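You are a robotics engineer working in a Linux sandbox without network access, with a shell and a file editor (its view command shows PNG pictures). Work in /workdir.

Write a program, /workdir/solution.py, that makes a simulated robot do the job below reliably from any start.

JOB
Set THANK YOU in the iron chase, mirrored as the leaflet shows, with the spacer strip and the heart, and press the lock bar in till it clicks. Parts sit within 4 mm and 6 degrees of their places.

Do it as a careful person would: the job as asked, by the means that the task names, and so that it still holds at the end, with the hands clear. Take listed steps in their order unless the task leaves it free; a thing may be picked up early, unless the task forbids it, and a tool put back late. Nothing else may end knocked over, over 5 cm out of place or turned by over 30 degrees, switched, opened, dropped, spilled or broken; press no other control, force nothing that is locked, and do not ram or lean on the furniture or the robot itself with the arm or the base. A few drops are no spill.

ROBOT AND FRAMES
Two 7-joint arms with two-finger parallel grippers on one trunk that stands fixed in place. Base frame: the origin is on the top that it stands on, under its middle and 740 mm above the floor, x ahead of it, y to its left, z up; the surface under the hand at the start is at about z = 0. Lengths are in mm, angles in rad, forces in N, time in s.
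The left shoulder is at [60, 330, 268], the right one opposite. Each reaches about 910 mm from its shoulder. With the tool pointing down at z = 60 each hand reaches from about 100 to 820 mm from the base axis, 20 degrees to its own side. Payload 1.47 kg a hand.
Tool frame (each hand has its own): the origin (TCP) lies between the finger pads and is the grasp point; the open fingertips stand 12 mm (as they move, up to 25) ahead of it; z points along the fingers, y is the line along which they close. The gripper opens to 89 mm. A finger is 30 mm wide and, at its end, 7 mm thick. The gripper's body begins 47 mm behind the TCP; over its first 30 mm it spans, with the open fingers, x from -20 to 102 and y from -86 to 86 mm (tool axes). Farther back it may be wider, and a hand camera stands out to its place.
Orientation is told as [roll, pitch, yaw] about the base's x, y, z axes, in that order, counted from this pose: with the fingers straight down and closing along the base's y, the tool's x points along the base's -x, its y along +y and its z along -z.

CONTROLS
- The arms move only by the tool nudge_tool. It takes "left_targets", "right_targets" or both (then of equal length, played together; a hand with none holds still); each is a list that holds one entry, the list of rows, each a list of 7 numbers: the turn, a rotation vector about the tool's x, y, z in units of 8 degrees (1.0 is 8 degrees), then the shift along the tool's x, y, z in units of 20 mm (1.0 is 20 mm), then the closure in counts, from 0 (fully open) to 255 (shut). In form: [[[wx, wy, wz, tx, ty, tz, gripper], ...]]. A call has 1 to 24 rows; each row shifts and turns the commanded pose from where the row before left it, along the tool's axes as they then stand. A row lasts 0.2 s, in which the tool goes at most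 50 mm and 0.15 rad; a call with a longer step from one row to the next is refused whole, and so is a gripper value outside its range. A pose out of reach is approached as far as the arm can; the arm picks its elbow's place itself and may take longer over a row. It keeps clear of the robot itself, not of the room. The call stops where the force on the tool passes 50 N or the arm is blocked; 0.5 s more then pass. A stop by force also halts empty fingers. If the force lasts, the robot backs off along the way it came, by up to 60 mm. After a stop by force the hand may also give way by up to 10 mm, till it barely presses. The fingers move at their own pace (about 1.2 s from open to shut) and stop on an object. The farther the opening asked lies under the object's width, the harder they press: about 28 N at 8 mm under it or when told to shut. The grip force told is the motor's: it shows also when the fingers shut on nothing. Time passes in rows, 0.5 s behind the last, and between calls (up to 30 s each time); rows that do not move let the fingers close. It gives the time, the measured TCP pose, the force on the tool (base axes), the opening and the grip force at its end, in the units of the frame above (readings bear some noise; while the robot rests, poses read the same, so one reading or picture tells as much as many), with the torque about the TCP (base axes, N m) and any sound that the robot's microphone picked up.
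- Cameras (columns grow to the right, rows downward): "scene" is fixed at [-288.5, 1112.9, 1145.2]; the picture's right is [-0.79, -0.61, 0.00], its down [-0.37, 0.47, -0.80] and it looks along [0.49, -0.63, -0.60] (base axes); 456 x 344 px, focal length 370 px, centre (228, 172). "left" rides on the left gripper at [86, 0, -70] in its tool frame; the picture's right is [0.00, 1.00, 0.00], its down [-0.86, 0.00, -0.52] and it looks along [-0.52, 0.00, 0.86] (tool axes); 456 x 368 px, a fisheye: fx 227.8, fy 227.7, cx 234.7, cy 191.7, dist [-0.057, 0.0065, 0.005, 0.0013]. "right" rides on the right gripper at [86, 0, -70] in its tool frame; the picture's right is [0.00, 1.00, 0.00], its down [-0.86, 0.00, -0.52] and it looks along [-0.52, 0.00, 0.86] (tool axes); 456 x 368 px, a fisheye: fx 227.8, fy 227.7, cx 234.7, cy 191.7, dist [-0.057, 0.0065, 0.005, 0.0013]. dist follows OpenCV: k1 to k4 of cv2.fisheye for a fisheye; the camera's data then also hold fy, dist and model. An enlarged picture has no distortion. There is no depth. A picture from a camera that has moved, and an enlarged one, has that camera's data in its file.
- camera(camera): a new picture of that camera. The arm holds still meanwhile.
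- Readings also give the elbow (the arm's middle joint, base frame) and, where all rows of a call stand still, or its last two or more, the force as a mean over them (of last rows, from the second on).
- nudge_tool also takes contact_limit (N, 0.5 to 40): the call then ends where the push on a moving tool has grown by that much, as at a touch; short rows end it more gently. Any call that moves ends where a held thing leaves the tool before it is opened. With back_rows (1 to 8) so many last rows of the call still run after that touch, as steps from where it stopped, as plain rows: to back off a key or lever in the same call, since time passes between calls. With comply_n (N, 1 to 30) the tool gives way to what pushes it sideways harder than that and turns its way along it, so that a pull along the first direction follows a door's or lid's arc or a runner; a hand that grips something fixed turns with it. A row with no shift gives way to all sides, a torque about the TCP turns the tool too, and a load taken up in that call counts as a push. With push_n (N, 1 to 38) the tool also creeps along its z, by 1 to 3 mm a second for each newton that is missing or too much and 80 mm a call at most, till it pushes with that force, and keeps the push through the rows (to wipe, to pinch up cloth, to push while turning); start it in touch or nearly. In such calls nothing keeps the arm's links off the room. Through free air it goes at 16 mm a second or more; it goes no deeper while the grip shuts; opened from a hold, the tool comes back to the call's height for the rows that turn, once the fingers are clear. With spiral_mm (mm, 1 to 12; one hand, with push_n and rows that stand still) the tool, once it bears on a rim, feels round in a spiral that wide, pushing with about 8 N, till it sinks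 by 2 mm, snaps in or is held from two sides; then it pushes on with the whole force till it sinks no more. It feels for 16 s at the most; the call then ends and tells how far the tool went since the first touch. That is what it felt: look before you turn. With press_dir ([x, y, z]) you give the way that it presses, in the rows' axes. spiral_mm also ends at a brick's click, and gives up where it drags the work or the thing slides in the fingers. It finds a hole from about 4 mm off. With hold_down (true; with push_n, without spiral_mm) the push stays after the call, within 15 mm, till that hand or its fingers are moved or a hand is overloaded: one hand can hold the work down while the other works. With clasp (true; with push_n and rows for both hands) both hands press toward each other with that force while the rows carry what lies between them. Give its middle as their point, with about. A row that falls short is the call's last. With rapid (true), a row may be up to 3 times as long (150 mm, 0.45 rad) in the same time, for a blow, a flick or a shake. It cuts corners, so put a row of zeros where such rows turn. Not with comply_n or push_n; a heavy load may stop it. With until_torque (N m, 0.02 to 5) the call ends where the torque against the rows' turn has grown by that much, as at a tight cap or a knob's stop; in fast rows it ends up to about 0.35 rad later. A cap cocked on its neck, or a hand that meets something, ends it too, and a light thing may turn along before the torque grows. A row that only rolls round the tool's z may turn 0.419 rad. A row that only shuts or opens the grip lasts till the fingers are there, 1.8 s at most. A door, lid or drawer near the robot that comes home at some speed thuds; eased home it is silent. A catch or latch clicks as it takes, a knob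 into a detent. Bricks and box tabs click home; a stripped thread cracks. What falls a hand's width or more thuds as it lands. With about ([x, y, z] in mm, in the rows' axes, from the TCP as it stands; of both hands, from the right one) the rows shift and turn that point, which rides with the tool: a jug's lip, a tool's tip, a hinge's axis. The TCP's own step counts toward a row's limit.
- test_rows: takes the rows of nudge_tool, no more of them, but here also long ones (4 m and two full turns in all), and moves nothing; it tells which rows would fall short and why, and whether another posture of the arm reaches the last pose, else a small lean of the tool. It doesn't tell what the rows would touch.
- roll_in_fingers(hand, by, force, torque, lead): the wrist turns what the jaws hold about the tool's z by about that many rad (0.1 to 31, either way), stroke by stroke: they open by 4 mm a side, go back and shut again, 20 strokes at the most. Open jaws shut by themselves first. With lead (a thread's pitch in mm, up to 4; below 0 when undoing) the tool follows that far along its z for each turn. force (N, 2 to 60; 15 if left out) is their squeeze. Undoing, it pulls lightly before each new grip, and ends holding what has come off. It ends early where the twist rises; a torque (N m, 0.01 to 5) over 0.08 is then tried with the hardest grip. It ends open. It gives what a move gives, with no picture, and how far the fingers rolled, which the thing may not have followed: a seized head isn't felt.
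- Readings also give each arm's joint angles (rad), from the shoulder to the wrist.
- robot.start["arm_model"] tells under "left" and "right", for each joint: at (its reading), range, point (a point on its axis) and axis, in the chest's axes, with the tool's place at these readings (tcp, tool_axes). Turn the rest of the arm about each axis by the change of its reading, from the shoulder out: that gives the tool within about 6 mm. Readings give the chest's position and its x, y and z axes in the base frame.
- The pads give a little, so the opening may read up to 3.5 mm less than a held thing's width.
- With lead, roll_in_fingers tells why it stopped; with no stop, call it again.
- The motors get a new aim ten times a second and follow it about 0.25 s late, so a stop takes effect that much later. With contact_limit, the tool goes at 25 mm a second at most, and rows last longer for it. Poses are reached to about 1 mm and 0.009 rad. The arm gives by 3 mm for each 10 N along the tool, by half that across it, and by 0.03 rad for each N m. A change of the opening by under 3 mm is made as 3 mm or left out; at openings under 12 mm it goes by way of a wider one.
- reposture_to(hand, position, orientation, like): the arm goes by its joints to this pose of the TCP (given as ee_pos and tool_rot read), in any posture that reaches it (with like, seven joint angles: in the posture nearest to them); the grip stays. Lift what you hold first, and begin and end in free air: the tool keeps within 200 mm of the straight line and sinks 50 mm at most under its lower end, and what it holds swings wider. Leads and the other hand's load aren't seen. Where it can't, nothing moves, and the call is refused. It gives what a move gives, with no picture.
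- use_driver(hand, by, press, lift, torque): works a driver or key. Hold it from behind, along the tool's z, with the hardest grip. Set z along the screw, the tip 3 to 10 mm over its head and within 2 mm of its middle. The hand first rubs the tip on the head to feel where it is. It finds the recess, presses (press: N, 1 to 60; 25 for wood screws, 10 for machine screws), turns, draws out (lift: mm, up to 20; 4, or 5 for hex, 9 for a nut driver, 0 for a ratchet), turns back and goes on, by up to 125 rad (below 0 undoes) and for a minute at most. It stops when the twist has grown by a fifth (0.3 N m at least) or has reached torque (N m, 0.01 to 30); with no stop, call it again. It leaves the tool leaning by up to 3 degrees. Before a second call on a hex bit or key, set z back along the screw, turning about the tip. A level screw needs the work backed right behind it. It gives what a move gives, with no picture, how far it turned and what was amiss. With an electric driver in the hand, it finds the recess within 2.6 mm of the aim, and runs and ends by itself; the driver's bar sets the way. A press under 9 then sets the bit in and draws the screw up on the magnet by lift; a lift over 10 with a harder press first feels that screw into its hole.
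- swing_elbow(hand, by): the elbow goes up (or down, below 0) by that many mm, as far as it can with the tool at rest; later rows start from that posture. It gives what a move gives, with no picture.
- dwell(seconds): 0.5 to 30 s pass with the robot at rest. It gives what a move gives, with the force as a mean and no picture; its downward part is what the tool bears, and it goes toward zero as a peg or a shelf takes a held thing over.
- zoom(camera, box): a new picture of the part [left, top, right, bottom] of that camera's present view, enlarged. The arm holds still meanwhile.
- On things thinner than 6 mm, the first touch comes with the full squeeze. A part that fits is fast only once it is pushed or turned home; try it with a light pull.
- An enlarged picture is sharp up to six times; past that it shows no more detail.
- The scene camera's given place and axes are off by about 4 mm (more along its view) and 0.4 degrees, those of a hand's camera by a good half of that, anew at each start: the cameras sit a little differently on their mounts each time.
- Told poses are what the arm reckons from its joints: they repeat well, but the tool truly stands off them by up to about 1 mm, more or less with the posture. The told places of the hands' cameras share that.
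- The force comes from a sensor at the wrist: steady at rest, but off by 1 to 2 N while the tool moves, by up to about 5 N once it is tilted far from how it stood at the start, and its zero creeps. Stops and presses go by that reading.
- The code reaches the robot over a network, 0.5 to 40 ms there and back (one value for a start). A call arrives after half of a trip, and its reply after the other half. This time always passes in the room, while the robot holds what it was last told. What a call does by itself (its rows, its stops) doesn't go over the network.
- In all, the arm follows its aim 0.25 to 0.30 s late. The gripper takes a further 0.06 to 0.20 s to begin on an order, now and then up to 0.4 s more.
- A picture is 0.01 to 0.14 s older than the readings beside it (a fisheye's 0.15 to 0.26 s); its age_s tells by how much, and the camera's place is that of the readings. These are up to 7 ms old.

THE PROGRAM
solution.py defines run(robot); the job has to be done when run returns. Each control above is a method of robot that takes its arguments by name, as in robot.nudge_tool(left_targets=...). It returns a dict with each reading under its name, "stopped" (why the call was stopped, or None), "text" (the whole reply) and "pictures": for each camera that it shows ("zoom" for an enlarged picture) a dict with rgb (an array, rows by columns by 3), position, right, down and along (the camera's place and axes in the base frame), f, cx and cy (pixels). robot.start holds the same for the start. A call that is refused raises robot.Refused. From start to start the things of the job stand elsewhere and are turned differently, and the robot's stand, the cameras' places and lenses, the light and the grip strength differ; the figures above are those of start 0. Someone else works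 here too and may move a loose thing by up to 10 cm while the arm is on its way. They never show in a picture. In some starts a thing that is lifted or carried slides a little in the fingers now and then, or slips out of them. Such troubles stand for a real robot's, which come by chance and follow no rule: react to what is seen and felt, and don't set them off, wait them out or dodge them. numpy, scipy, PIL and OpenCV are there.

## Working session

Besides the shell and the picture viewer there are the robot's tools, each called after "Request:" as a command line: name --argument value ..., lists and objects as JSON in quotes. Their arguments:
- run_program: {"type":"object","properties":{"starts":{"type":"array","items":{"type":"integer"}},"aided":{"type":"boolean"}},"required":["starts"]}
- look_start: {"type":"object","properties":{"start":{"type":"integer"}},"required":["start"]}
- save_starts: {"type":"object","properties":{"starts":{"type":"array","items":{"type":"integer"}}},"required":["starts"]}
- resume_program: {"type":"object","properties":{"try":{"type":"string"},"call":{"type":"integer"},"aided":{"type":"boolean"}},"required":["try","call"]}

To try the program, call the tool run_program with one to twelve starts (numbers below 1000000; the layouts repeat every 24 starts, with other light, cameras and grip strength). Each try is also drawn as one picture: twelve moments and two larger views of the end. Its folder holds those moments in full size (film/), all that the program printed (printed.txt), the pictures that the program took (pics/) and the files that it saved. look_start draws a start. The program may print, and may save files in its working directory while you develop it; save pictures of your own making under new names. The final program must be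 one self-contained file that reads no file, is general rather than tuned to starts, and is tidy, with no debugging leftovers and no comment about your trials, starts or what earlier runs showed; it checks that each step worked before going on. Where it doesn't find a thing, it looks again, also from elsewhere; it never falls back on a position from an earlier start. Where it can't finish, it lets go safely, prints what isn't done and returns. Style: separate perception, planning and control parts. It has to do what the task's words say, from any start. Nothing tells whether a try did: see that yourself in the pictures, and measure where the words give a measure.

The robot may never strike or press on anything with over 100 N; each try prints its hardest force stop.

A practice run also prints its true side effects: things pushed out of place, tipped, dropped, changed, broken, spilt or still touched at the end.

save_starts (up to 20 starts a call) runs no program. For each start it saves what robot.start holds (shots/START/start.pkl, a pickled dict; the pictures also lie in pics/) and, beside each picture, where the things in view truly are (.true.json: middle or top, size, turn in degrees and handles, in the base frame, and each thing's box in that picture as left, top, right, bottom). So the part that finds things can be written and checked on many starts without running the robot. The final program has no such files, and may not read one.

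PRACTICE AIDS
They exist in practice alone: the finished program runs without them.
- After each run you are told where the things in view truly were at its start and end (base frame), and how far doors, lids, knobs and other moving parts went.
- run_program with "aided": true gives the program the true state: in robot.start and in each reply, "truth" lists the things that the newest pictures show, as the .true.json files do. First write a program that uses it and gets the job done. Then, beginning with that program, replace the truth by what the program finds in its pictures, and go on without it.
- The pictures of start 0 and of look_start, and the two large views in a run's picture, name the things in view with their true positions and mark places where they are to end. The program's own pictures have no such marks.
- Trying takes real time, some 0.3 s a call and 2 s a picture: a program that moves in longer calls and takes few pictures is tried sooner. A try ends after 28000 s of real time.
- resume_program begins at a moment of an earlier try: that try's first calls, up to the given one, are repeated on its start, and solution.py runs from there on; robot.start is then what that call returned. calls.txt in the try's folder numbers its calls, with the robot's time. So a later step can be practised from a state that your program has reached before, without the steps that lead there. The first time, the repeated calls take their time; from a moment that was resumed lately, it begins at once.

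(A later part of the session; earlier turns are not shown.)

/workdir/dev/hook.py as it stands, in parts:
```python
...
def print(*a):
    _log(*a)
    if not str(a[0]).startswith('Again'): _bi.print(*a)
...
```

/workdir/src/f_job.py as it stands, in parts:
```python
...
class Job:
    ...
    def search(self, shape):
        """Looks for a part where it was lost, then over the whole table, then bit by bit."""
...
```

```bash
cd /workdir && grep -E 'DROP|SEATED|Again|measure|STATE|release|sink|slide' runs/035_start151/log.txt | sed -e 's/array(//g; s/  */ /g' | cut -c1-170 | head -90
```

```text
#33 62s STATE T right [-0.1 -0.7 -0.4 2.1 -0.2 1.5 -0.3]
#45 90s measure T True 0.96 (292.8,163.0,17.9 y38.6 T0.5) true(293,162,18.4 y39 T0) vs guess [1.94 -3.04 7.49 r[-10.1 -1.5 1.8]]
#56 105s release T [-213.85 -21.48 -4.97 r[ -0.5 0.9 176.3]] F [-0.4 0.1 2.2]
#58 108s STATE T left [ 1. 0.1 -0.2 2.3 0. 0.7 -0.8]
#62 114s measure T True 0.94 (375.0,-1.5,17.7 y-0.3 T0.4) true(374,-1,18.4 y0 T0) vs guess [0.20 -1.48 0.23 r[-0.5 -0.5 -0.1]]
#69 126s DROP T [-13.37 40.11 42.53 r[ -0.3 -0.6 -61.4]]
#71 128s Again: the T slipped out.
#71 128s STATE T left [ 1.1 0. -0. 2.5 0. 0.6 0.1]
#82 146s measure T True 0.96 (233.3,-24.2,21.4 y105.7 T0.2) true(233,-25,22.4 y106 T0) vs guess [1.27 -1.73 0.17 r[-0.1 -0.3 -0.1]]
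#94 162s sink True to 4.8 False ([-3.8, -2.5, 5.3]), [ 0., -0., 2.]))
#95 163s slide touch True ([-3.7, -2.5, 5.3]), [ 0., -0., 1.]))
#97 166s slide touch True ([-0.9, -2.9, 5.1]), [ 0., -0., -0.]))
#98 167s release T [-1.26 -2.90 5.01 r[ 0.1 -0.3 -0.4]] F [-1.1 0.1 2.9]
#106 173s measure T True 0.97 (161.6,-28.7,21.3 y-177.8 T0.4) true(162,-29,22.4 y-178 T0) vs guess [0.49 -1.53 -0.70 r[-0.1 -0.4 -0.9]]
#106 173s SEATED T misfit 0.27 [-1.11 -2.73 -0.70 r[-0.1 -0.4 -0.9]]
#106 173s STATE H left [ 1.2 -0.3 0.2 2.7 -0.3 0.7 1.6]
#111 183s measure H True 0.96 (403.9,-113.1,17.9 y-1.1 T0.5) true(403,-112,18.4 y-1 T0) vs guess [2.16 -0.48 0.35 r[-0.2 -0.5 -0.2]]
#119 198s DROP H [24.98 31.61 41.10 r[-0.3 -0.1 -0. ]]
#121 200s Again: the H slipped out.
#121 200s STATE H left [ 1.5 -0. -0.3 2.5 -0. 0.6 1.3]
#135 225s measure H True 0.99 (192.8,-26.9,20.8 y-176.9 T0.5) true(193,-27,22.4 y-177 T0) vs guess [-2.65 -1.63 -1.17 r[-0.2 -0.1 0. ]]
#135 225s SEATED H misfit 0.48 [-4.85 -2.83 -1.17 r[-0.2 -0.1 0. ]]
#135 225s STATE A left [ 1. -0.4 0.4 2.7 -0.2 0.7 1.5]
#140 237s Again: the arm does not get there.
#140 237s STATE A right [-0.1 0. -1.2 1.7 0. 1.4 -1.4]
#146 254s measure A True 0.77 (154.5,217.2,12.7 y49.3 T16.5) true(152,219,16.4 y49 T16) vs guess [1.84 -9.41 3.30 r[-0.3 2.1 0.9]]
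#157 272s release A [-127.77 103.11 -5.34 r[ -0.1 -1.1 -93.3]] F [ 0.3 -0.4 2.7]
#159 275s STATE A left [ 0.7 0.8 0.1 1.3 0.4 1.5 -2.4]
#163 281s measure A True 0.96 (351.0,-123.4,17.9 y89.4 T0.3) true(350,-124,18.4 y90 T0) vs guess [1.29 -0.96 -0.54 r[-0.2 0.3 -0.3]]
#170 290s DROP A [-71.63 93.08 42.09 r[ -0.5 -0.4 -53.4]]
#172 293s Again: the A slipped out.
#172 293s STATE A left [ 1.4 0.2 -0.3 2.2 0.1 0.7 0.1]
#194 327s measure A True 0.95 (293.6,-84.7,17.6 y130.7 T0.2) true(293,-85,18.4 y131 T0) vs guess [3.02 -0.07 6.10 r[ 4.6 -6.8 0.2]]
#206 342s sink True to 3.8 False ([-9.6, -2.7, 4.3]), [-0., -0., -0.]))
#207 344s slide touch True ([-9.4, 0.4, 4.2]), [-0., 1., -0.]))
#209 350s slide touch True ([-0.3, 0.1, 4.6]), [ 1., -0., -0.]))
#210 351s release A [-0.30 0.13 4.58 r[0. 0.1 0.2]] F [ 1.3 -0.2 -0.4]
#219 362s measure A True 0.94 (219.4,-30.0,20.5 y-176.8 T1.3) true(219,-29,22.4 y-177 T0) vs guess [2.20 1.41 -1.67 r[0.3 0. 0.2]]
#219 362s SEATED A misfit 0.26 [-1.35 0.21 -1.67 r[0.3 0. 0.2]]
#219 362s STATE N left [ 1.5 0. -0.6 2.3 0.2 1. -2.4]
#227 381s measure N True 0.94 (184.6,129.6,18.0 y46.1 T0.5) true(185,131,18.4 y46 T0) vs guess [-1.92 -3.44 0.63 r[ 0. -1.1 -0.1]]
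#234 393s DROP N [-33.17 30.87 40.47 r[0.3 0.1 0. ]]
#236 396s Again: the N slipped out.
#236 396s STATE N right [ 0.7 -0.1 0.3 2.6 0. 0.6 -2.2]
#250 421s measure N True 0.89 (252.7,-25.7,21.0 y-170.4 T0.0) true(251,-24,22.4 y-171 T0) vs guess [-1.52 -1.43 -0.89 r[ 0. -0.3 6.2]]
#250 421s SEATED N misfit 0.49 [-3.69 -2.63 -0.89 r[ 0. -0.3 6.2]]
#250 421s STATE K right [ 0.8 0. 0.1 2.3 0.2 1. -2.4]
#257 437s measure K True 0.96 (439.6,313.4,17.8 y165.5 T0.2) true(440,313,18.4 y166 T0) vs guess [-0.55 0.59 -0.29 r[ 0.1 -0. 0.3]]
#264 448s DROP K [-66.84 31.93 40.25 r[0.1 0. 0.2]]
#266 451s Again: the K slipped out.
#266 451s STATE K left [ 0.9 0. 0.2 2.5 -0.6 0.5 1.6]
#279 488s measure K False 0.20 (280.1,-31.1,35.2 y3.3 T90.2) true(277,-24,30.4 y-176 T43) vs guess [3.34 2.69 3.58 r[ 0.4 0.4 -179.8]]
#279 488s Again: the K is not where it was.
#279 488s STATE K left [ 0.8 -0.1 0.2 2.5 0. 0.8 2.5]
#294 530s measure K False 0.37 (123.7,-17.2,10.0 y-93.6 T179.4) true(277,-24,30.4 y-176 T43) vs guess [3.14 -0.46 2.94 r[ 0. 0. -173.9]]
#294 530s Again: the K is not where it was.
#294 530s STATE K left [ 1.1 -0.1 0.3 2.6 0.1 0.6 1.4]
#307 558s measure K True 0.45 (278.7,-24.9,22.2 y47.9 T90.8) true(277,-24,30.4 y-176 T43) vs guess [2.77 1.64 2.17 r[ -0.1 9.6 179.6]]
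#312 568s measure K False 0.24 (279.7,-27.5,31.3 y-128.7 T90.8) true(277,-24,30.4 y-176 T43) vs guess [3.17 1.81 1.66 r[ -0.1 8.9 -179.8]]
#312 568s Again: the K is not where it was.
#312 568s STATE K left [ 1.3 0. -0.3 2.4 0. 0.7 1. ]
#327 593s Again: the arm does not get there.
#327 593s STATE K right [-0.3 0. -1. 1.7 0. 1.4 -2.2]
#332 605s measure K True 0.93 (280.0,-25.2,30.5 y-176.2 T43.7) true(277,-24,30.4 y-176 T43) vs guess [-0.97 1.98 -0.76 r[0.7 2.5 0.2]]
#344 618s sink False to 17.0 True ([-10.1, -2.6, 23.4]), [-0., -0., 0.]))
#351 623s sink False to 17.0 True ([-9.7, -2.7, 24. ]), [-0., -0., 0.]))
#358 628s sink False to 17.0 True ([-10.7, -2.7, 23.5]), [-0., 0., 1.]))
#360 631s Again: the K does not go in.
#367 646s release K [-100.08 -22.33 -4.14 r[ -0.9 0.1 177.2]] F [-0.3 -0.6 0.3]
#369 648s STATE K left [ 2. 0.1 -1.1 2.5 -0.2 0.5 1.1]
#380 667s measure K True 0.95 (373.0,0.4,17.5 y0.3 T0.5) true(374,0,18.4 y0 T0) vs guess [-1.01 -0.16 -0.30 r[-0.3 0.2 0. ]]
#393 685s sink False to 17.0 True ([-10.7, -2.5, 23.5]), [ 0., -0., 0.]))
#400 690s sink False to 17.0 True ([-9.4, -3.4, 23.4]), [ 0., -0., 0.]))
#407 697s sink False to 17.0 True ([-10.4, -2.4, 23.1]), [0., 0., 1.]))
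#409 699s Again: the K does not go in.
#415 712s release K [-100.69 -21.68 -3.67 r[ 0.3 1.1 176.9]] F [-0.3 -0.5 0.5]
#417 715s STATE K left [ 2.7 -0.5 -1.9 2.3 -0.6 0.8 1.3]
#430 740s measure K True 0.96 (377.7,-0.6,17.8 y0.4 T0.2) true(376,0,18.4 y0 T0) vs guess [2.67 -0.73 -0.25 r[0.1 0.2 0.4]]
#443 757s sink False to 17.0 True ([-9.6, -3.1, 23.5]), [-0., 0., 0.]))
#450 763s sink False to 17.0 True ([-9.5, -2. , 23.7]), [-0., -0., 0.]))
#457 768s sink False to 17.0 True ([-9.8, -3.9, 23.5]), [-0., 0., 0.]))
#459 770s Again: the K does not go in.
#465 783s release K [-103.38 -18.06 -4.29 r[ 0.2 2.1 175.9]] F [-0.8 -0.2 2.9]
#467 785s STATE K right [ 0.7 0.1 0.2 2.3 -0.1 0.7 -2.3]
#477 799s measure K True 0.96 (374.0,0.7,17.9 y-0.1 T0.3) true(375,1,18.4 y0 T0) vs guess [-2.12 0.96 -0.22 r[-0.5 0.5 0.1]]
#490 816s sink False to 17.0 True ([-10.6, -2.9, 23.1]), [-0., 0., 1.]))
#497 822s sink False to 17.0 True ([-9.7, -3.1, 22.9]), [-0., 0., 1.]))
#504 827s sink False to 17.0 True ([-10.1, -3.4, 22.9]), [-0., 1., 1.]))
#506 829s Again: the K does not go in.
#512 842s release K [-100.31 -20.64 -5.17 r[ 0. 1.2 176.2]] F [-0.7 0.4 0.8]
```

```bash
cd /workdir && grep -E 'DROP|SEATED|Again|measure|STATE|release|sink|slide|DRAG' runs/035_start156/log.txt | sed -e 's/array(//g; s/  */ /g' | cut -c1-170 | head -70
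```

```text
#33 62s STATE T right [-0.3 -0.6 -0.2 2.2 -0. 1.5 -0.5]
#45 90s measure T True 0.88 (194.6,424.4,15.3 y-119.0 T14.6) true(195,426,15.3 y-119 T14) vs guess [0.11 2.35 3.00 r[1.5 0.2 0.3]]
#52 100s DROP T [143.62 -17.88 41.32 r[ 4. 5.3 62.2]]
#54 103s Again: the T slipped out.
#54 103s STATE T left [-0. -0.3 0.1 2.8 0. 1.2 -0.2]
#76 142s measure T True 0.93 (231.7,313.9,18.2 y161.6 T0.2) true(232,313,18.4 y161 T0) vs guess [1.46 1.01 0.76 r[ 0.1 -0.2 0.1]]
#89 158s sink True to 7.8 False ([-3.8, -2.9, 9.9]), [-0., 0., 0.]))
#90 160s slide touch True ([-4.3, -0.4, 9.7]), [1., 1., 0.]))
#92 164s slide touch True ([-0.5, -0.4, 9.1]), [ 0., -1., 0.]))
#93 165s release T [-0.45 -0.55 10.19 r[-0. -0.1 -0.1]] F [0. 0. 0.]
#101 174s measure T True 0.93 (197.7,216.3,21.0 y102.5 T0.4) true(198,217,22.4 y102 T0) vs guess [0.83 1.47 -0.35 r[ 0. -0.3 -0.1]]
#101 174s SEATED T misfit 0.08 [-0.77 0.27 -0.35 r[ 0. -0.3 -0.1]]
#101 174s STATE H right [ 1. 0. 0.3 2.4 -0.3 0.5 0.7]
#105 179s measure H True 0.96 (377.7,-18.5,18.4 y14.2 T0.4) true(378,-18,18.4 y-166 T0) vs guess [1.16 0.19 0.35 r[-0.1 0.4 0. ]]
#112 190s DROP H [25.95 31.79 41.08 r[-0.2 -0. -0.2]]
#114 193s Again: the H slipped out.
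#114 193s STATE H right [ 0.9 0.4 0.4 2. -0.2 0.8 -0.3]
#130 211s measure H True 0.94 (212.7,185.1,21.0 y105.5 T0.6) true(211,184,22.4 y-75 T0) vs guess [-5.90 -4.44 -0.35 r[ 0.3 -0.1 2.9]]
#130 211s SEATED H misfit 0.79 [-7.85 -5.64 -0.35 r[ 0.3 -0.1 2.9]]
#130 211s STATE A right [ 0.7 0.5 0.4 1.7 0. 1.1 -2.1]
#135 221s measure A True 0.92 (344.0,307.9,18.0 y7.6 T0.2) true(345,308,18.4 y8 T0) vs guess [-1.31 0.81 0.07 r[ 0.1 -0.1 0.4]]
#142 232s DROP A [-11.94 31.81 40.29 r[ 0.1 -0.3 -0.1]]
#144 234s Again: the A slipped out.
#144 234s STATE A right [ 1.1 0.3 0.1 2.1 -0.1 0.7 -0.5]
#156 252s measure A True 0.87 (217.9,152.1,19.7 y105.1 T0.6) true(216,152,22.4 y105 T0) vs guess [-6.48 -2.02 -2.06 r[ 0.3 -0.1 2.5]]
#156 252s Again: the A does not lie flat in its slot.
#156 252s STATE A right [ 1.1 0.2 -0.1 2.1 0.4 0.8 -1.6]
#159 257s measure A True 0.93 (218.1,153.1,20.5 y105.0 T0.5) true(216,152,22.4 y105 T0) vs guess [0.96 -0.40 0.81 r[-0.1 0.1 -0.1]]
#159 257s DRAG A [ 3.88 -14.49 0. ] 49
#164 272s measure A True 0.93 (215.7,154.1,21.5 y105.3 T0.5) true(216,152,22.4 y105 T0) vs guess [1.55 2.00 0.94 r[-0.1 0.2 0.3]]
#168 280s STATE A right [ 1.9 0.3 -0.7 2.1 0.3 0.8 2.4]
#181 305s measure A True 0.86 (222.9,141.3,20.8 y105.4 T0.7) true(220,140,22.4 y105 T0) vs guess [0.67 -3.72 0.64 r[ 0.3 -0.1 0.1]]
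#186 311s Again: the fingers missed the A.
#186 311s STATE A right [ 1.6 0.3 -0.4 2.1 0.2 0.8 -2.3]
#199 333s measure A True 0.88 (219.3,139.3,20.3 y105.3 T0.2) true(220,140,22.4 y105 T0) vs guess [-0.71 3.27 0.14 r[-0.3 0. -0.1]]
#204 339s Again: the fingers missed the A.
#204 339s STATE A right [ 2. 0.3 -0.8 2.1 0.3 0.8 0.7]
#220 372s measure A True 0.85 (222.5,139.8,20.4 y105.1 T0.4) true(220,140,22.4 y105 T0) vs guess [0.61 -1.42 0.31 r[-0.2 0.1 -0.2]]
#225 378s Again: the fingers missed the A.
#225 378s STATE A left [ 1.2 -0.5 -0.6 2.8 0.1 0.9 -2.2]
#299 514s measure A False 0.39 (205.2,129.5,22.1 y102.4 T179.0) true(220,140,22.4 y105 T0) vs guess [4.65 0.61 2.82 r[ 0.3 -0. -177.1]]
#299 514s Again: the A is not where it was.
#299 514s STATE A right [ 1.2 0.2 0.1 2.1 -0. 0.8 2.6]
#391 685s measure A False 0.32 (197.9,251.0,17.9 y-32.6 T89.9) true(220,140,22.4 y105 T0) vs guess [2.93 0.95 5.38 r[ -0. 6.3 -179.8]]
#391 685s Again: the A is not where it was.
#391 685s STATE A right [ 1.4 0.4 -0.1 1.9 0. 0.9 2.1]
#404 723s measure A False 0.12 (194.9,304.0,12.1 y-176.9 T89.7) true(220,140,22.4 y105 T0) vs guess [2.98 2.15 5.53 r[ 0.2 -5.1 179.9]]
#404 723s Again: the A is not where it was.
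#404 723s STATE A right [ 1.3 0.4 0.1 1.8 -0. 0.9 1.3]
#428 791s measure A False 0.17 (159.9,272.2,18.1 y4.1 T90.2) true(220,140,22.4 y105 T0) vs guess [0.40 2.92 5.28 r[ 0.6 -0. -180. ]]
#428 791s Again: the A is not where it was.
```

```bash
cd /workdir && cat runs/02[3-9]_*/log.txt runs/03[0-4]_*/log.txt | grep SEATED | python3 -c "
import sys,re,numpy as np
rows=[]
for l in sys.stdin:
    m=re.search(r'SEATED (.*?) misfit \S+ \[(\S+) (\S+) (\S+) r\[\s*(\S+)\s+(\S+)\s+(\S+)\s*\]',l)
    if m: rows.append((m.group(1),*map(float,m.groups()[1:])))
for kind in ('block','spacer','lock bar'):
    a=np.array([r[1:] for r in rows if (r[0]==kind or kind=='block' and r[0] not in('spacer','lock bar'))])
    print(kind,len(a))
    for q in (0,0.5,2,50,98,99.5,100): print(' ',q,np.percentile(a,q,axis=0).round(1))
"; for r in 147 118; do echo == $r; grep -E 'DROP|SEATED|Again|measure|release|DRAG|world' runs/035_start$r/log.txt | sed -e 's/array(//g; s/  */ /g' | cut -c1-150 | tail -32 | head -22; done
```

```text
== 147
#259 407s world [548. 59. 480.] chase (261.1,-18.9,17.3 y-22.1 T0.8) missing [] off [('N', '(197.6,144.4,14.5 y-58.6 T90.0)', 'true(191,132,14.3 y136 
#263 438s measure N False 0.21 (197.0,139.6,17.6 y-102.9 T90.0) true(191,132,14.3 y136 T155) vs guess [3.06 3.86 2.93 r[ 0.1 0.5 179.9]]
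#263 438s Again: the N is not where it was.
#277 444s world [548. 59. 480.] chase (261.1,-18.9,17.3 y-22.1 T0.8) missing ['N'] off []
#277 444s world [548. 59. 480.] chase (261.1,-18.9,17.3 y-22.1 T0.8) missing [] off []
#280 470s measure N False 0.18 (194.4,123.7,17.6 y-119.1 T90.0) true(191,132,14.3 y136 T155) vs guess [2.97 1.91 1.69 r[ 0. -7.8 179.8]]
#280 470s Again: the N is not where it was.
#293 476s world [548. 59. 480.] chase (261.1,-18.9,17.3 y-22.1 T0.8) missing ['N'] off []
#293 476s world [548. 59. 480.] chase (261.1,-18.9,17.3 y-22.1 T0.8) missing [] off [('N', '(189.2,146.5,14.4 y151.1 T90.0)', 'true(191,132,14.3 y136 
#296 496s measure N False 0.32 (187.0,145.4,17.4 y72.9 T90.2) true(191,132,14.3 y136 T155) vs guess [3.03 0.94 2.29 r[ -0.2 1.9 179.8]]
#296 496s Again: the N is not where it was.
#312 499s world [548. 59. 480.] chase (261.1,-18.9,17.3 y-22.1 T0.8) missing ['N'] off []
#312 499s world [548. 59. 480.] chase (261.1,-18.9,17.3 y-22.1 T0.8) missing [] off []
#315 524s measure N True 0.16 (189.9,126.0,17.5 y-36.9 T89.9) true(191,132,14.3 y136 T155) vs guess [3.03 3.36 3.26 r[ 0. -9.5 179.7]]
#319 531s measure N False 0.34 (189.2,130.6,14.8 y72.3 T90.3) true(191,132,14.3 y136 T155) vs guess [3.01 2.48 2.67 r[ 0.4 0.7 -179.9]]
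#319 531s Again: the N is not where it was.
#335 540s world [548. 59. 480.] chase (261.1,-18.9,17.3 y-22.1 T0.8) missing ['N'] off []
#335 540s world [548. 59. 480.] chase (261.1,-18.9,17.3 y-22.1 T0.8) missing [] off [('N', '(196.6,79.5,13.3 y-164.1 T179.8)', 'true(191,132,14.3 y136
#340 572s measure N False 0.45 (193.8,83.4,10.2 y17.1 T179.9) true(191,132,14.3 y136 T155) vs guess [1.69 4.51 3.08 r[ 0. -0. 178.8]]
#340 572s Again: the N is not where it was.
#349 580s world [548. 59. 480.] chase (261.1,-18.9,17.3 y-22.1 T0.8) missing ['N'] off []
#349 580s world [548. 59. 480.] chase (261.1,-18.9,17.3 y-22.1 T0.8) missing [] off [('N', '(197.1,-95.4,21.1 y-106.7 T90.0)', 'true(191,132,14.3 y136
== 118
#277 477s measure A True 0.91 (319.3,20.5,27.6 y175.8 T89.7) true(319,19,25.4 y164 T90) vs guess [1.37 -0.59 0.12 r[ 0.2 -0.2 180. ]]
#280 481s measure A True 0.62 (318.6,21.1,23.6 y-37.1 T90.1) true(319,19,25.4 y164 T90) vs guess [2.79 -0.35 -0.16 r[ 0.4 -0.5 179.9]]
#287 490s Again: the fingers missed the A.
#298 496s world [544. -68. 368.] chase (300.5,-9.2,16.9 y77.4 T0.3) missing ['A'] off []
#298 496s world [544. -68. 368.] chase (300.5,-9.2,16.9 y77.4 T0.3) missing [] off []
#302 522s measure A True 0.62 (320.1,21.4,27.8 y117.9 T90.2) true(320,20,25.4 y164 T90) vs guess [1.61 -0.28 -0.43 r[ -0.8 -0.1 179.8]]
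#310 540s measure A True 0.46 (322.0,20.7,29.3 y69.8 T90.3) true(320,20,25.4 y164 T90) vs guess [2.69 -1.92 0.62 r[ 0.2 7.7 179.8]]
#317 550s Again: the fingers missed the A.
#329 558s world [544. -68. 368.] chase (300.5,-9.2,16.9 y77.4 T0.3) missing ['A'] off []
#329 558s world [544. -68. 368.] chase (300.5,-9.2,16.9 y77.4 T0.3) missing [] off [('A', '(171.5,-0.6,21.2 y2.1 T90.1)', 'true(321,22,25.4 y164 T90)'
#332 580s measure A False 0.11 (173.5,-4.9,24.4 y-175.5 T90.0) true(321,22,25.4 y164 T90) vs guess [1.94 3.09 4.41 r[ -3.8 0.1 -179.9]]
#332 580s Again: the A is not where it was.
#348 585s world [544. -68. 368.] chase (300.5,-9.2,16.9 y77.4 T0.3) missing ['A'] off []
#348 585s world [544. -68. 368.] chase (300.5,-9.2,16.9 y77.4 T0.3) missing [] off [('A', '(174.4,-32.1,21.2 y-92.3 T90.0)', 'true(321,22,25.4 y164 T9
#352 615s measure A False 0.13 (177.9,-36.2,18.2 y85.9 T89.9) true(321,22,25.4 y164 T90) vs guess [3.99 2.97 3.67 r[ 2.8 -0.2 180. ]]
#352 615s Again: the A is not where it was.
#369 623s world [544. -68. 368.] chase (300.5,-9.2,16.9 y77.4 T0.3) missing ['A'] off []
#369 623s world [544. -68. 368.] chase (300.5,-9.2,16.9 y77.4 T0.3) missing [] off [('A', '(34.9,-60.9,20.7 y90.3 T88.8)', 'true(321,22,25.4 y164 T90)
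#373 653s measure A False 0.12 (33.6,-58.8,17.8 y-93.8 T89.1) true(321,22,25.4 y164 T90) vs guess [2.15 2.98 1.29 r[ 6.5 0.5 179.8]]
#373 653s Again: the A is not where it was.
#380 661s world [544. -68. 368.] chase (300.5,-9.2,16.9 y77.4 T0.3) missing ['A'] off []
#380 661s world [544. -68. 368.] chase (300.5,-9.2,16.9 y77.4 T0.3) missing [] off [('A', '(43.2,-238.3,13.7 y179.1 T179.7)', 'true(321,22,25.4 y164 TTraceback (most recent call last):
  File "<string>", line 6, in <module>
    if m: rows.append((m.group(1),*map(float,m.groups()[1:])))
                      ^^^^^^^^^^^^^^^^^^^^^^^^^^^^^^^^^^^^^^^
ValueError: could not convert string to float: '0.3]'
```

```bash
cd /workdir && cat src/b1_fitting.py src/b2_search.py
```

```text
# =============================================================================
# Perception
# =============================================================================

class View:
    """An undistorted picture and the pose of the camera that took it."""

    def __init__(self, picture, mount_error=np.eye(4)):
        left, _, right = np.linalg.svd(np.c_[picture["right"], picture["down"], picture["along"]])
        self.frame = pose(picture["position"], left @ right) @ mount_error
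        self.eye = self.frame[:3, 3]
        self.focal = picture["f"]
        self.centre = np.array([picture["cx"], picture["cy"]]) - 0.5
        self.rgb = np.asarray(picture["rgb"], np.float32)
        self.tones = np.sqrt(cv2.GaussianBlur(self.rgb, (0, 0), 0.8) + 4)

    def project(self, points):
        local = (points - self.eye) @ self.frame[:3, :3]
        return local[..., :2] / np.maximum(local[..., 2:], 1.0) * self.focal + self.centre

    def shows(self, pixels, border=2):
        return ((pixels > border) & (pixels < np.array(self.rgb.shape[1::-1]) - 1 - border)).all(-1)

    def pixels_per_mm(self, point):
        return self.focal / max((point - self.eye) @ self.frame[:3, 2], 1.0)


def sample(image, pixels):
    return cv2.remap(image, pixels.astype(np.float32), None, cv2.INTER_LINEAR,
                     borderMode=cv2.BORDER_REPLICATE)


ANY_CHANGE, BRIGHTER, WARMER = (0, 0, 0), (0.8, 0.55, 0.2), (1.3, 0, -1.1)


@dataclass
class Edges:
    """Points on a model's visible edges, each with the edge's direction and with the way in which
    the picture's colours change toward the right of that direction."""
    points: np.ndarray
    tangents: np.ndarray
    changes: np.ndarray

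    def __add__(self, other):
        return Edges(np.r_[self.points, other.points], np.r_[self.tangents, other.tangents],
                     np.r_[self.changes, other.changes])

    def __getitem__(self, chosen):
        return Edges(self.points[chosen], self.tangents[chosen], self.changes[chosen])


def line_edges(lines, spacing, margin=0.0, change=ANY_CHANGE):
    points, tangents = [np.zeros((0, 3))], [np.zeros((0, 3))]
    for start, end in np.array(lines, float):
        length = np.linalg.norm(end - start)
        count = max(int((length - 2 * margin) / spacing), 1)
        along = length / 2 + (np.arange(count) - (count - 1) / 2) * spacing
        tangents.append(np.tile(unit(end - start), (count, 1)))
        points.append(start + along[:, None] * tangents[-1])
    points = np.vstack(points)
    return Edges(points, np.vstack(tangents), np.tile(change, (len(points), 1)))


def outline_edges(outlines, height, spacing, margin=0.0, change=ANY_CHANGE):
    return line_edges([((*a, height), (*b, height)) for outline in outlines
                       for a, b in zip(outline, np.roll(outline, -1, 0))], spacing, margin, change)


@cache
def sharp_box_edges(shape):
    """A box's edges, and the normals of the two faces that meet at each point."""
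    edges, normals = line_edges([], 1), []
    for along in np.eye(3):
        for first, second in ((1, 1), (1, -1), (-1, 1), (-1, -1)):
            a, b = first * np.roll(along, 1), second * np.roll(along, 2)
            line = line_edges([((a + b - along) * shape.half, (a + b + along) * shape.half)],
                              min(shape.half @ along / 6, 5.0), 1 + shape.bevel)
            edges += line
            normals += [(a, b)] * len(line.points)
    return edges, np.array(normals)


def box_edges(shape, eye):
    """The edges of a slightly rounded box, as they appear from the eye."""
    edges, normals = sharp_box_edges(shape)
    sight, corner = unit(eye - edges.points), normals.sum(1)
    facing = (normals * sight[:, None]).sum(2)
    bulge = unit(np.where(facing.min(1)[:, None] > 0, corner, np.cross(edges.tangents, sight)))
    bulge *= np.sign((bulge * corner).sum(1))[:, None]
    if shape is LOCK_BAR:       # its steel mirrors the table well before it curves out of sight
        bulge = unit(bulge + corner)
    points = edges.points + shape.bevel * (bulge - corner)
    shown = facing.max(1) > 0.25 if shape in STRIPS else (
        (facing.max(1) > 0.06) & ((facing.min(1) < 0) | (facing.min(1) > 0.08)))
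    return replace(edges, points=points)[shown]


@cache
def face_picture(shape, per_mm=8):
    """The shape's face from above, head up: 1 on the glyph, 0 beside it."""
    width, length = np.ceil(2 * shape.half[:2] * per_mm).astype(int)
    corners = [np.round(16 * per_mm * (shape.half[:2] + outline * (1, -1)) - 8).astype(np.int32)
               for outline in shape.face]
    return cv2.fillPoly(np.zeros((length, width), np.uint8), corners, 1, shift=4).astype(np.float32)


def on_glyph(shape, points):
    pixels = 8 * (shape.half[:2] + points[None, :, :2] * (1, -1))
    return sample(face_picture(shape), pixels)[0] > 0.5


@cache
def face_edges(shape):
    return outline_edges(shape.face, shape.half[2] + shape.relief, 2.0, 0.3,
                         ANY_CHANGE if shape is CHASE else WARMER if shape.relief else BRIGHTER)


def glyph_edges(shape, eye):
    """Where a glyph borders on its block: its grey top, or the foot of a wall that shows well."""
    top = face_edges(shape)
    outward, sight = np.cross(top.tangents, Z), eye - top.points
    rise = shape.relief * sight / sight[:, 2:]
    wall = (outward * rise).sum(1)
    behind = top.points + 0.7 * outward + np.where(wall[:, None] > 0, rise, -rise)
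    clear = ~on_glyph(shape, behind) & (abs(behind[:, :2]) < shape.half[:2] - 0.3).all(1)
    foot = Edges(top.points - shape.relief * Z, top.tangents, np.tile(BRIGHTER, (len(wall), 1)))
    return top[clear & (wall < 1.2)] + foot[clear & (wall >= 1.2)]


@cache
def wall_edges(inner):
    """The top and the foot of the chase's outer or inner walls."""
    half = BED + RIM_BEVEL if inner else CHASE.half[:2] - RIM_BEVEL
    outline = np.array(rectangle(*-half, *half))[::-1 if inner else 1]
    return [outline_edges([outline], height, 3.0, 3.0, BRIGHTER)
            for height in (CHASE.half[2], -CHASE.half[2] + RIM_BEVEL)]


def chase_edges(eye):
    """The chase is darker than what lies behind it, and its rim brighter than its walls."""
    edges = face_edges(CHASE)
    for inner in (False, True):
        top, foot = wall_edges(inner)
        lean = (np.cross(top.tangents, Z) * unit(eye - top.points)).sum(1)
        edges += top[lean < -0.15 * inner] + replace(top, tangents=-top.tangents)[lean > 0.08]
        if not inner:
            edges += foot[lean > 0]
    return edges


def face_shows(shape, eye):
    return bool(shape.face) and unit(eye - shape.half[2] * Z)[2] > 0.25


def visible_edges(shape, eye):
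    if shape is CHASE:
        return chase_edges(eye)
    edges = box_edges(shape, eye)
    if face_shows(shape, eye) and not shape.relief:
        edges += face_edges(shape)
    elif face_shows(shape, eye):
        sight = eye - edges.points
        for height in shape.half[2] + np.array([0.0, 0.5, 1.0]) * shape.relief:
            ahead = np.maximum(height - edges.points[:, 2:], 0) / sight[:, 2:]
            clear = ~on_glyph(shape, edges.points + ahead * sight)
            edges, sight = edges[clear], sight[clear]
        edges += glyph_edges(shape, eye)
    return edges


def hidden(points, eye, boxes):
    """Which of the points lie behind one of the boxes, each a pose and half its size."""
    result = np.zeros(len(points), bool)
    for frame, half in boxes:
        start = apply(inverse(frame), points)
        ray = apply(inverse(frame), eye) - start + 1e-9
        low, high = (-half - start) / ray, (half - start) / ray
        enter, leave = np.minimum(low, high).max(1), np.maximum(low, high).min(1)
        result |= (enter < leave) & (leave > 0) & (enter < 1)
    return result


def find_edges(view, edges, frame, reach):
    """Searches across each edge; gives the edge's normal, the offset in pixels and the contrast."""
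    points = apply(frame, edges.points)
    pixels = view.project(points)
    along = unit(view.project(points + edges.tangents @ frame[:3, :3].T) - pixels)
    across = np.c_[-along[:, 1], along[:, 0]]
    step = max(reach / 12, 0.5)
    offsets = np.arange(-np.ceil(reach / step) - 2, np.ceil(reach / step) + 2.5) * step
    line = pixels[:, None] + across[:, None] * offsets[:, None]
    profile = sum(sample(view.tones, line + k * along[:, None]) for k in (-2.5, 0, 2.5)) / 3
    slope = profile[:, 4:] - profile[:, :-4] if step < 0.6 else profile[:, 3:-1] - profile[:, 1:-3]
    contrast = np.where(edges.changes.any(1)[:, None], (slope * edges.changes[:, None]).sum(2),
                        np.linalg.norm(slope, axis=2))
    offsets = offsets[2:-2]
    peak = (contrast[:, 1:-1] >= contrast[:, :-2]) & (contrast[:, 1:-1] >= contrast[:, 2:])
    best = (peak * contrast[:, 1:-1] * np.exp(-(offsets[1:-1] / reach) ** 2)).argmax(1)
    rows = np.arange(len(best))
    before, top, after = (contrast[rows, best + k] for k in range(3))
    offset = offsets[best + 1] + step * np.clip(
        0.5 * (before - after) / (before - 2 * top + after - 1e-9), -1, 1)
    return across, offset, top * (peak[rows, best] & view.shows(pixels))


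@dataclass
class Fit:
    frame: np.ndarray
    score: float        # the share of the model's edges that the pictures confirm
    count: int = 0      # how many edge points were in view

    @property
    def evidence(self):
        return self.count * (self.score - 0.5)


def edges_in_view(views, model, frame, boxes):
    seen = []
    for view in views:
        edges = model(apply(inverse(frame), view.eye))
        points = apply(frame, edges.points)
        edges = edges[view.shows(view.project(points)) & ~hidden(points, view.eye, boxes)]
        if len(edges.points) > 3:
            seen.append((view, edges))
    return seen


def fit_edges(views, model, guess, reaches, slack=(10.0, 10.0, 10.0, 0.5, 0.5, 0.5), boxes=()):
    """Moves a model, within about `slack` of the guess, onto the edges in the pictures.

    `model` gives the edges for an eye in the model's frame; `reaches` are the search
    widths in mm, round by round; `boxes` may hide parts of it.
    """
    frame, stiffness = guess.copy(), np.diag(1 / np.square(slack))
    for count, reach in enumerate(reaches):
        if count % 3 == 0:
            seen = edges_in_view(views, model, frame, boxes)
            if not seen:
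                return Fit(guess, 0.0)
        slopes, errors, weights = [], [], []
        for view, edges in seen:
            width = max(reach * view.pixels_per_mm(frame[:3, 3]), 1.5)
            across, offset, contrast = find_edges(view, edges, frame, width)
            points = apply(frame, edges.points)
            moved = view.project(points + 0.1 * frame[:3, :3].T[:, None]) - view.project(points)
            gradient = (moved * across).sum(2).T / 0.1
            slopes.append(np.c_[gradient, np.cross(edges.points, gradient)] / width)
            errors.append(offset / width)
            weights.append(np.clip(contrast / 0.7 - 0.2, 0, 1) * (1 + edges.changes.any(1)))
        slopes, errors, weights = np.vstack(slopes), np.hstack(errors), np.hstack(weights)
        drift = inverse(guess) @ frame
        drift = np.r_[drift[:3, 3], cv2.Rodrigues(drift[:3, :3])[0].ravel()]
        step = np.zeros(6)
        for _ in range(4):
            weighted = slopes.T * weights / (1 + ((errors - slopes @ step) / 0.35) ** 2)
            step = np.linalg.solve(weighted @ slopes + stiffness,
                                   weighted @ errors - stiffness @ drift)
        frame = frame @ pose(step[:3], rotation(step[3:]))
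    confirmed = []
    for view, edges in seen:
        scale = view.pixels_per_mm(frame[:3, 3])
        _, offset, contrast = find_edges(view, edges, frame, max(1.5 * scale, 4.0))
        confirmed += list(np.clip(contrast / 0.4 - 0.3, 0, 1)
                          * np.exp(-(offset / max(0.5 * scale, 1.6)) ** 2))
    return Fit(frame, np.mean(confirmed), len(confirmed))


def fit_shape(views, shape, guess, reach=2.5, **options):
    marks = np.r_[shape.corners(guess), [guess[:3, 3]]]
    views = [view for view in views if view.shows(view.project(marks)).any()]
    reaches = [*np.geomspace(reach, 0.6, 7), 0.6, 0.6]
    return fit_edges(views, partial(visible_edges, shape), guess, reaches, **options)


def camera_mount_error(view, tool, opening):
    """How the camera sits on its mount, from the outline of the open fingers; None if unclear."""
    y, tip = opening / 2, fingertip(opening)
    lines = np.array([((-14.3, y, tip - 24), (-14.3, y, tip - 4)),
                      ((-11.3, y, tip - 0.7), (11.3, y, tip - 0.7)),
                      ((13.5, y + 3, tip), (13.5, y + 6, tip)),
                      ((15, y + 7, tip - 4), (15, y + 7, tip - 15))])
    edges = line_edges([*lines[:, ::-1], *lines * (1, -1, 1)], 1.0, change=BRIGHTER)
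    fit = fit_edges([view], lambda eye: edges, tool, [7, 6, 5, 4, 3, 2, 1.5, 1, 0.7, 0.6, 0.5],
                    slack=(8, 8, 8, 0.006, 0.006, 0.006))
    if fit.score > 0.65:
        return inverse(view.frame) @ tool @ inverse(fit.frame) @ view.frame



class TopView:
    """Pictures taken from one place, laid side by side as a plan of the level `height`.

    Columns run along the base's x and rows against its y, so nothing is mirrored.
    """
    MM = 2.0

    def __init__(self, views, low, high, height=26.0, boxes=()):
        self.views, self.height, self.boxes = views, height, boxes
        self.eye = views[0].eye
        self.origin = np.array([low[0], high[1]], float)
        columns, rows = ((np.array(high) - low) / self.MM).astype(int)
        cells = np.stack(np.meshgrid(np.arange(columns), np.arange(rows)), -1)
        grid, self.table = self.place(cells), self.place(cells, 0.0).reshape(-1, 3)
        self.rgb = np.zeros((rows, columns, 3), np.float32)
        self.valid = np.zeros((rows, columns), bool)
        for view in views:
            pixels = view.project(grid)
            shown = view.shows(pixels)
            blur = 0.35 * self.MM * view.pixels_per_mm(grid[rows // 2, columns // 2])
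            rgb = sample(cv2.GaussianBlur(view.rgb, (0, 0), np.clip(blur, 0.4, 4)), pixels)
            both = shown & self.valid
            if both.sum() > 100:
                rgb *= np.median((self.rgb[both] + 2) / (rgb[both] + 2), axis=0)
            self.rgb[shown & ~both] = rgb[shown & ~both]
            self.valid |= shown
        self.valid &= ~hidden(grid.reshape(-1, 3), self.eye, boxes).reshape(rows, columns)
        self.tones = np.sqrt(self.rgb + 4)

    def place(self, pixels, height=None):
        """Where a thing at the given height is, if it shows at these pixels."""
        flat = self.origin + np.asarray(pixels) * (self.MM, -self.MM)
        points = np.concatenate([flat, np.full(flat[..., :1].shape, self.height)], -1)
        if height is None:
            return points
        return self.eye + (points - self.eye) * (height - self.eye[2]) / (self.height - self.eye[2])

    def behind(self, boxes):
< truncated lines 330-590 >
...          yield (settled(shape, frame, up, plane @ pose(lift * Z), views[0].eye)
                   @ pose(shift * across, rotation(pitch * across)))

    def merit(fit):
        intrudes = gaps([fit.frame], shape.boxes, [TABLE, *boxes])[0] < -4
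        return fit.evidence + 20 * looks_like(shape, views, fit.frame) - 40 * intrudes

    def best(frames, reach):
        ups = [(frame, abs(upper_axis(frame))) for frame in frames]
        fits = [fit_shape(views, shape, frame, reach, boxes=boxes,
                          slack=np.r_[10 - 9.7 * up, 0.005 + 0.1 * up + 0.005 * (1 - X)])
                for frame, up in ups]
        return max(fits, key=merit)

    def search(stances, fine_shifts, fine_stances):
        fit = best(rests(guess, (0, -7, 7), stances), 4.0)
        fit = best([fit.frame @ pose(x * X) for x in range(-48, 49, 6)], 4.0)
        return best(rests(fit.frame, fine_shifts, fine_stances), 2.5)

    def near_prop(frame, gap):
        return bool(props) and gaps([frame], shape.boxes, props)[0] < gap

    level = search([(0, 0)], (0, -2.5, 2.5), [(0, 0)])
    if level.score > 0.7 or not near_prop(guess, 15):
        return level
    slopes = [(pitch, shape.half[0] * abs(pitch)) for pitch in np.arange(-0.35, 0.4, 0.1)]
    propped = search([(0.2, 14), (-0.2, 14), (0, 21)], [0], slopes + [(0, 15), (0, 19), (0, 23)])
    propped = best_fit(views, shape, [propped.frame, guess], 2.5, boxes=boxes,
                       slack=(6, 6, 6, 0.1, 0.1, 0.1))
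    return propped if propped.score > level.score + 0.15 and near_prop(propped.frame, 3) else level


def find_strips(top, supports, props):
    """Fits for whatever might be the spacer or the lock bar: a list of (shape, fit).

    The bluer of two like strips is rather the lock bar.
    """
    found = []
    for value, at, angle in scan_bright_rectangles(top, top.tones[..., 2], 139, (8, 12, 16, 20), 4):
        for shape, sign, usual in ((SPACER, 1, 0.75), (LOCK_BAR, -1, 0.95)):
            flat = pose(top.place(at) - shape.half[1] * Z,
                        rotation(angle * Z) @ rotation(np.pi / 2 * X))
            if value > 0.6 or (value > 0.3 and looks_like(shape, top.views, flat)):
                fit = fit_strip(top.views, shape, flat, supports, props, top.boxes)
                if fit.count > 40 and all(test(shape, top.views, fit.frame)
                                          for test in (looks_like, ends_show)):
                    miss = sign * (blueness(shape, top.views, fit.frame) - usual)
                    fit.score -= 0.5 * np.clip(miss, 0, 0.25)
                    found.append((shape, fit))
    return found


def fit_toppled(views, shape, guesses, boxes):
    """The best fit for a block that lies as in one of the guesses, wherever its face may point."""
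    slack = np.r_[6 - 5 * abs(upper_axis(guesses[0])), 0.02 + 0.3 * abs(upper_axis(guesses[0]))]
    twins = [guess @ turn(np.pi * axis) for guess in guesses for axis in (0 * X, X, Y, Z)]
    fits = [fit_shape(views, shape, twin, 4.0, boxes=boxes, slack=slack)
            for twin in twins if twin[2, 2] < 0.7]
    return max(fits, key=lambda fit: fit.evidence + 3 * (fit.frame[:3, 2] @ guesses[0][:3, 2]))


def find_toppled(top, shape, skip, supports):
    """Fits for a block that lies on a side or on its face: a list of (shape, fit)."""
    red, _, blue = cv2.split(cv2.GaussianBlur(top.rgb, (0, 0), 1.0) + 6)
    warmth = cv2.morphologyEx(np.maximum(np.log(red / blue), 0), cv2.MORPH_TOPHAT, kernel(80, 80))
    warmth = mean(warmth * (top.valid & ~skip & (red > 1.6 * blue)), 20, 20)
    found = []
    for _ in range(4):
        _, value, _, at = cv2.minMaxLoc(warmth)
        cv2.circle(warmth, at, int(35 / top.MM), 0, -1)
        spot = pose(top.place(at, 18.0))
        for plane, up in product(supports(shape, spot) if value > 0.2 else [], (X, Y, -Z)):
            x, y, _ = apply(inverse(plane), spot[:3, 3])
            guesses = [plane @ frame @ lying(shape, up) for angle in np.arange(12) * np.pi / 12
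                       for frame in spread(pose((x, y, 0), rotation(angle * Z)), 5.0)]
            slack = np.r_[8 - 7 * abs(up), 0.02 + 0.3 * abs(up)]
            rough = max((fit_edges(top.views, partial(box_edges, shape), guess, [5, 4, 3, 2], slack,
                                   top.boxes) for guess in guesses), key=lambda fit: fit.evidence)
            fit = fit_toppled(top.views, shape, [rough.frame], top.boxes)
            found += [(shape, fit)] * int(looks_like(shape, top.views, fit.frame))
    return found


PATCH = 2.0 * np.stack(np.meshgrid(np.arange(-24, 25), np.arange(24, -25, -1), [0]), -1)[:, :, 0]


@cache
def face_patterns(only):
    """One or every block's face at every turn, on a 2 mm grid: its key, pattern and area."""
    keys, patterns, areas = [], [], []
    for shape in [only] if only else BLOCKS.values():
        blurred = cv2.GaussianBlur(face_picture(shape), (0, 0), 8)
        for angle in np.radians(np.arange(0, 180 if shape.reversible else 360, 12)):
            local = PATCH[10:-10, 10:-10] @ rotation(angle * Z)
            area = (abs(local[..., :2]) < shape.half[:2]).all(-1).ravel()
            pattern = -sample(blurred, 8 * (shape.half[:2] + local[..., :2] * (1, -1))).ravel()
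            keys.append((shape, angle))
            patterns.append(unit((pattern - pattern[area].mean()) * area))
            areas.append(area)
    return keys, np.array(patterns, np.float32), np.array(areas, np.float32)


def identify_block(views, spot, supports, boxes, only=None):
    """Which block's face, level or tilted, shows near the spot: (shape, fit) or None."""
    view = max(views, key=lambda view: view.shows(view.project(spot + PATCH[::3, ::3])).sum())
    feature = cv2.GaussianBlur(view.tones @ np.float32([1, 0, -0.4]), (0, 0),
                               np.clip(0.7 * view.pixels_per_mm(spot), 0.3, 6))
    keys, patterns, areas = face_patterns(only)
    matches = []
    for tilt in [0 * X] + [0.38 * rotation(k * np.pi / 4 * Z) @ X for k in range(8)]:
        plane = pose(spot, rotation(tilt))
        patch = sample(feature, view.project(apply(plane, PATCH)))
        windows = np.lib.stride_tricks.sliding_window_view(patch - patch.mean(), (29, 29))
        windows = windows.reshape(-1, 29 * 29).T
        variance = areas @ windows ** 2 - (areas @ windows) ** 2 / areas.sum(1, keepdims=True)
        likeness = patterns @ windows / np.sqrt(variance + 0.1 * areas.sum(1, keepdims=True))
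        for k in np.argsort(-likeness.max(1))[:3]:
            (shape, angle), (row, column) = keys[k], divmod(likeness[k].argmax(), 21)
            middle = PATCH[row + 14, column + 14] - (shape.half[2] + shape.relief / 2) * Z
            matches.append((likeness[k].max(), shape, plane @ pose(middle, rotation(angle * Z))))
    matches.sort(key=lambda match: -match[0])
    matches = [match for k, match in enumerate(matches) if match[0] > 0.5
               and [other[1] for other in matches[:k]].count(match[1]) < (4 if only else 2)]
    fits = [(likeness, shape, fit_block(views, shape, guess, supports, boxes))
            for likeness, shape, guess in matches[:5]]
    fits = [entry for entry in fits if looks_like(entry[1], views, entry[2].frame)]
    if fits:
        return max(fits, key=lambda entry: entry[0] + 2 * entry[2].score)[1:]


def block_spots(top, skip):
    """Places with dark strokes and edges that run all ways, outside the pixels to skip."""
    red, usable = top.tones[..., 0], morph(top.valid & ~skip, cv2.MORPH_ERODE, 4, 4)
    slope = (cv2.Sobel(red, -1, 1, 0) + 1j * cv2.Sobel(red, -1, 0, 1)) / 4
    strength = np.clip(abs(slope) - 0.5, 0, 1.5) * usable
    direction = strength * np.exp(2j * np.angle(slope))
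    stroke = cv2.morphologyEx(red, cv2.MORPH_BLACKHAT, kernel(40, 40))
    stroke = np.clip(stroke - 1, 0, 1) * (usable & ~morph(top.green(), cv2.MORPH_DILATE, 4, 4))
    strength, along, across, stroke = (cv2.GaussianBlur(layer, (0, 0), 11 / top.MM) for layer in
                                       (strength, direction.real, direction.imag, stroke))
    busy = np.sqrt(np.maximum(strength - np.hypot(along, across), 0) * np.minimum(stroke, 0.3))
    spots = []
    while len(spots) < 16 and busy.max() > 0.24:
        at = cv2.minMaxLoc(busy)[3]
        spots.append(top.place(at, 28.0))
        cv2.circle(busy, at, int(30 / top.MM), 0, -1)
    return spots


class Camera:
    """The camera on one hand.  It takes pictures where the hand stands and never moves it."""

    def __init__(self, robot, hand):
        self.robot, self.hand = robot, hand
        self.lens = robot.start["pictures"][hand.side]
        self.mount_error = None

    def zoom(self, points):
        """An enlarged picture that shows the points, as far as they are in sight."""
        lens, error = self.lens, np.eye(4) if self.mount_error is None else self.mount_error
        local = apply(inverse(self.hand.pose @ CAMERA_IN_TOOL @ error), points)
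        angle = np.arctan2(np.hypot(local[:, 0], local[:, 1]), local[:, 2]).clip(0, 1.4)
        radius = angle * np.polyval([*lens["dist"][::-1], 1], angle ** 2)
        pixels = lens["f"] * radius[:, None] * unit(local[:, :2]) + (lens["cx"], lens["cy"])
        size = np.array(lens["rgb"].shape[1::-1])
        low = np.clip(pixels.min(0), 0, size - 30)
        high = np.clip(pixels.max(0), low + 30, size)
        reply = self.robot.zoom(camera=self.hand.side, box=[*low.tolist(), *high.tolist()])
        return View(reply["pictures"]["zoom"], error)

    def own_boxes(self):
        """The parts of the hand that may hide things."""
        return placed(self.hand.pose, grown(finger_boxes(self.hand.opening), 1.2)
                      + [box((-22, -90, -90), (22, 90, -46))])

    def calibrate(self):
        """Finds how the camera sits on its mount, unless that is known; the fingers are open."""
        if self.mount_error is None:
            view = self.zoom(apply(self.hand.pose, CORNERS * (20, 60, 15) + 4 * Z))
            self.mount_error = camera_mount_error(view, self.hand.pose, self.hand.opening)

    def top_view(self, low, high, tiles=2):
        xs, ys = (np.linspace(low[k], high[k], tiles + 1) for k in (0, 1))
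        views = [self.zoom([(x, y, 20) for x in np.linspace(x0 - 10, x1 + 10, 3)
                            for y in np.linspace(y0 - 10, y1 + 10, 3)])
                 for x0, x1 in zip(xs, xs[1:]) for y0, y1 in zip(ys, ys[1:])]
        return TopView(views, low, high, boxes=self.own_boxes())

    def close_views(self, shape, frame, margin):
        """One picture of a block, or one of each half of a long part."""
        corners = CORNERS * (shape.half + margin)
        if shape.relief:
            return [self.zoom(apply(frame, corners))]
        return [self.zoom(apply(frame, corners * (0.55, 1, 1) + 0.45 * end * corners[-1] * X))
                for end in (1, -1)]

    def find_parts(self, top, robot, supports, props, thorough):
        """Sightings (shape, fit) in a top view, outside the `robot`'s boxes."""
        skip = top.behind(robot)
        found, chase = find_strips(top, supports, props), find_chase(top)
        if chase.score > 0.55 and looks_like(CHASE, top.views, chase.frame):
            found.append((CHASE, chase))
            skip |= top.behind(grown(placed(chase.frame, chase_boxes()[1:]), 2))
        for spot in block_spots(top, skip):
            match = identify_block(top.views, spot, supports, top.boxes)
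            if thorough and (not match or match[1].score < 0.8):
                view = self.zoom(spot + 45 * CORNERS * (1, 1, 0.3))
                match = identify_block([view], spot, supports, top.boxes)
            found += [match] if match else []
        return [(shape, fit) for shape, fit in found if fit.score > 0.55]

    def measure(self, shape, guess, supports, others):
        """The pose of a part that lies near the guess, among the boxes `others`, or None."""
        views, boxes = self.close_views(shape, guess, 18), others + self.own_boxes()
        if shape in STRIPS:
            fit = fit_strip(views, shape, guess, supports, others, boxes)
            flipped = fit.frame @ turn(np.pi * X)
            if not any(face_shows(shape, apply(inverse(frame), views[0].eye))
                       for frame in (fit.frame, flipped)) and flipped[:3, 2] @ guess[:3, 2] > 0:
                fit.frame = flipped
        elif upper_axis(guess)[2] < 1:
            fit = fit_toppled(views, shape, spread(guess, 3.0, (0, -3, 3))[::2], boxes)
        else:
            fits = [fit_block(views, shape, guess, supports, boxes)]
            if fits[0].score < 0.85:
                spot = guess[:3, 3] * (1, 1, 0) + 29 * Z
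                match = identify_block(views, spot, supports, boxes, shape)
                fits += [match[1]] if match else []
            fit = fit_shape(views, shape, max(fits, key=lambda fit: fit.score).frame, 1.2,
                            boxes=boxes, slack=(10, 10, 10, 0.01, 0.01, 0.5))
        if fit.score > 0.62 and looks_like(shape, views, fit.frame):
            frame = nearest_twin(shape, fit.frame, guess)
            upside_down = not shape.face and upper_axis(frame).sum() < 0
            return frame @ turn(np.pi * X * upside_down)

    def measure_held(self, shape, grasp):
        """The tool's pose in the frame of the part that it holds, or None if that is unclear."""
        guess, boxes = self.hand.pose @ inverse(grasp), self.own_boxes()
        views = self.close_views(shape, guess, 7)
        across = abs(grasp[:3, 1])
        slack = np.r_[3 - 1.5 * across, 0.01 + 0.15 * across]
        fit = fit_shape(views, shape, guess, boxes=boxes, slack=slack)
        if fit.score < 0.8:
            slides = [guess @ pose(grasp[:3, :3] @ (x, 0, z), rotation(angle * across))
                      for x in (-10, -5, 0, 5, 10) for z in (0, 4) for angle in (-0.2, 0, 0.2)]
            fit = max([fit] + [fit_shape(views, shape, slide, 3.0, boxes=boxes, slack=slack)
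                               for slide in slides], key=lambda one: one.evidence)
        if fit.score > 0.55:
            return inverse(fit.frame) @ self.hand.pose

    def measure_offered(self, shape, guess, boxes):
        """The pose of a strip that the other hand holds out, or None."""
        fit = best_fit(self.close_views(shape, guess, 12), shape, spread(guess, 4.0), 3.5,
                       boxes=boxes + self.own_boxes(), slack=(4, 4, 2, 0.02, 0.03, 0.05))
        return fit.frame if fit.score > 0.5 else None

    def measure_chase(self, guess, contents, boxes, from_above):
        """The chase's pose near the guess, or None.

        Only from above does enough of it show to tell its height and tilt.
        """
        views = self.close_views(CHASE, guess, (10, 10, 0))
        boxes = boxes + self.own_boxes() + grown(placed(guess, contents), 1.5)
        fit = (fit_whole_chase if from_above else refit_chase)(views, guess, boxes)
        return fit.frame if fit.score > (0.6 if from_above else 0.42) else None
```

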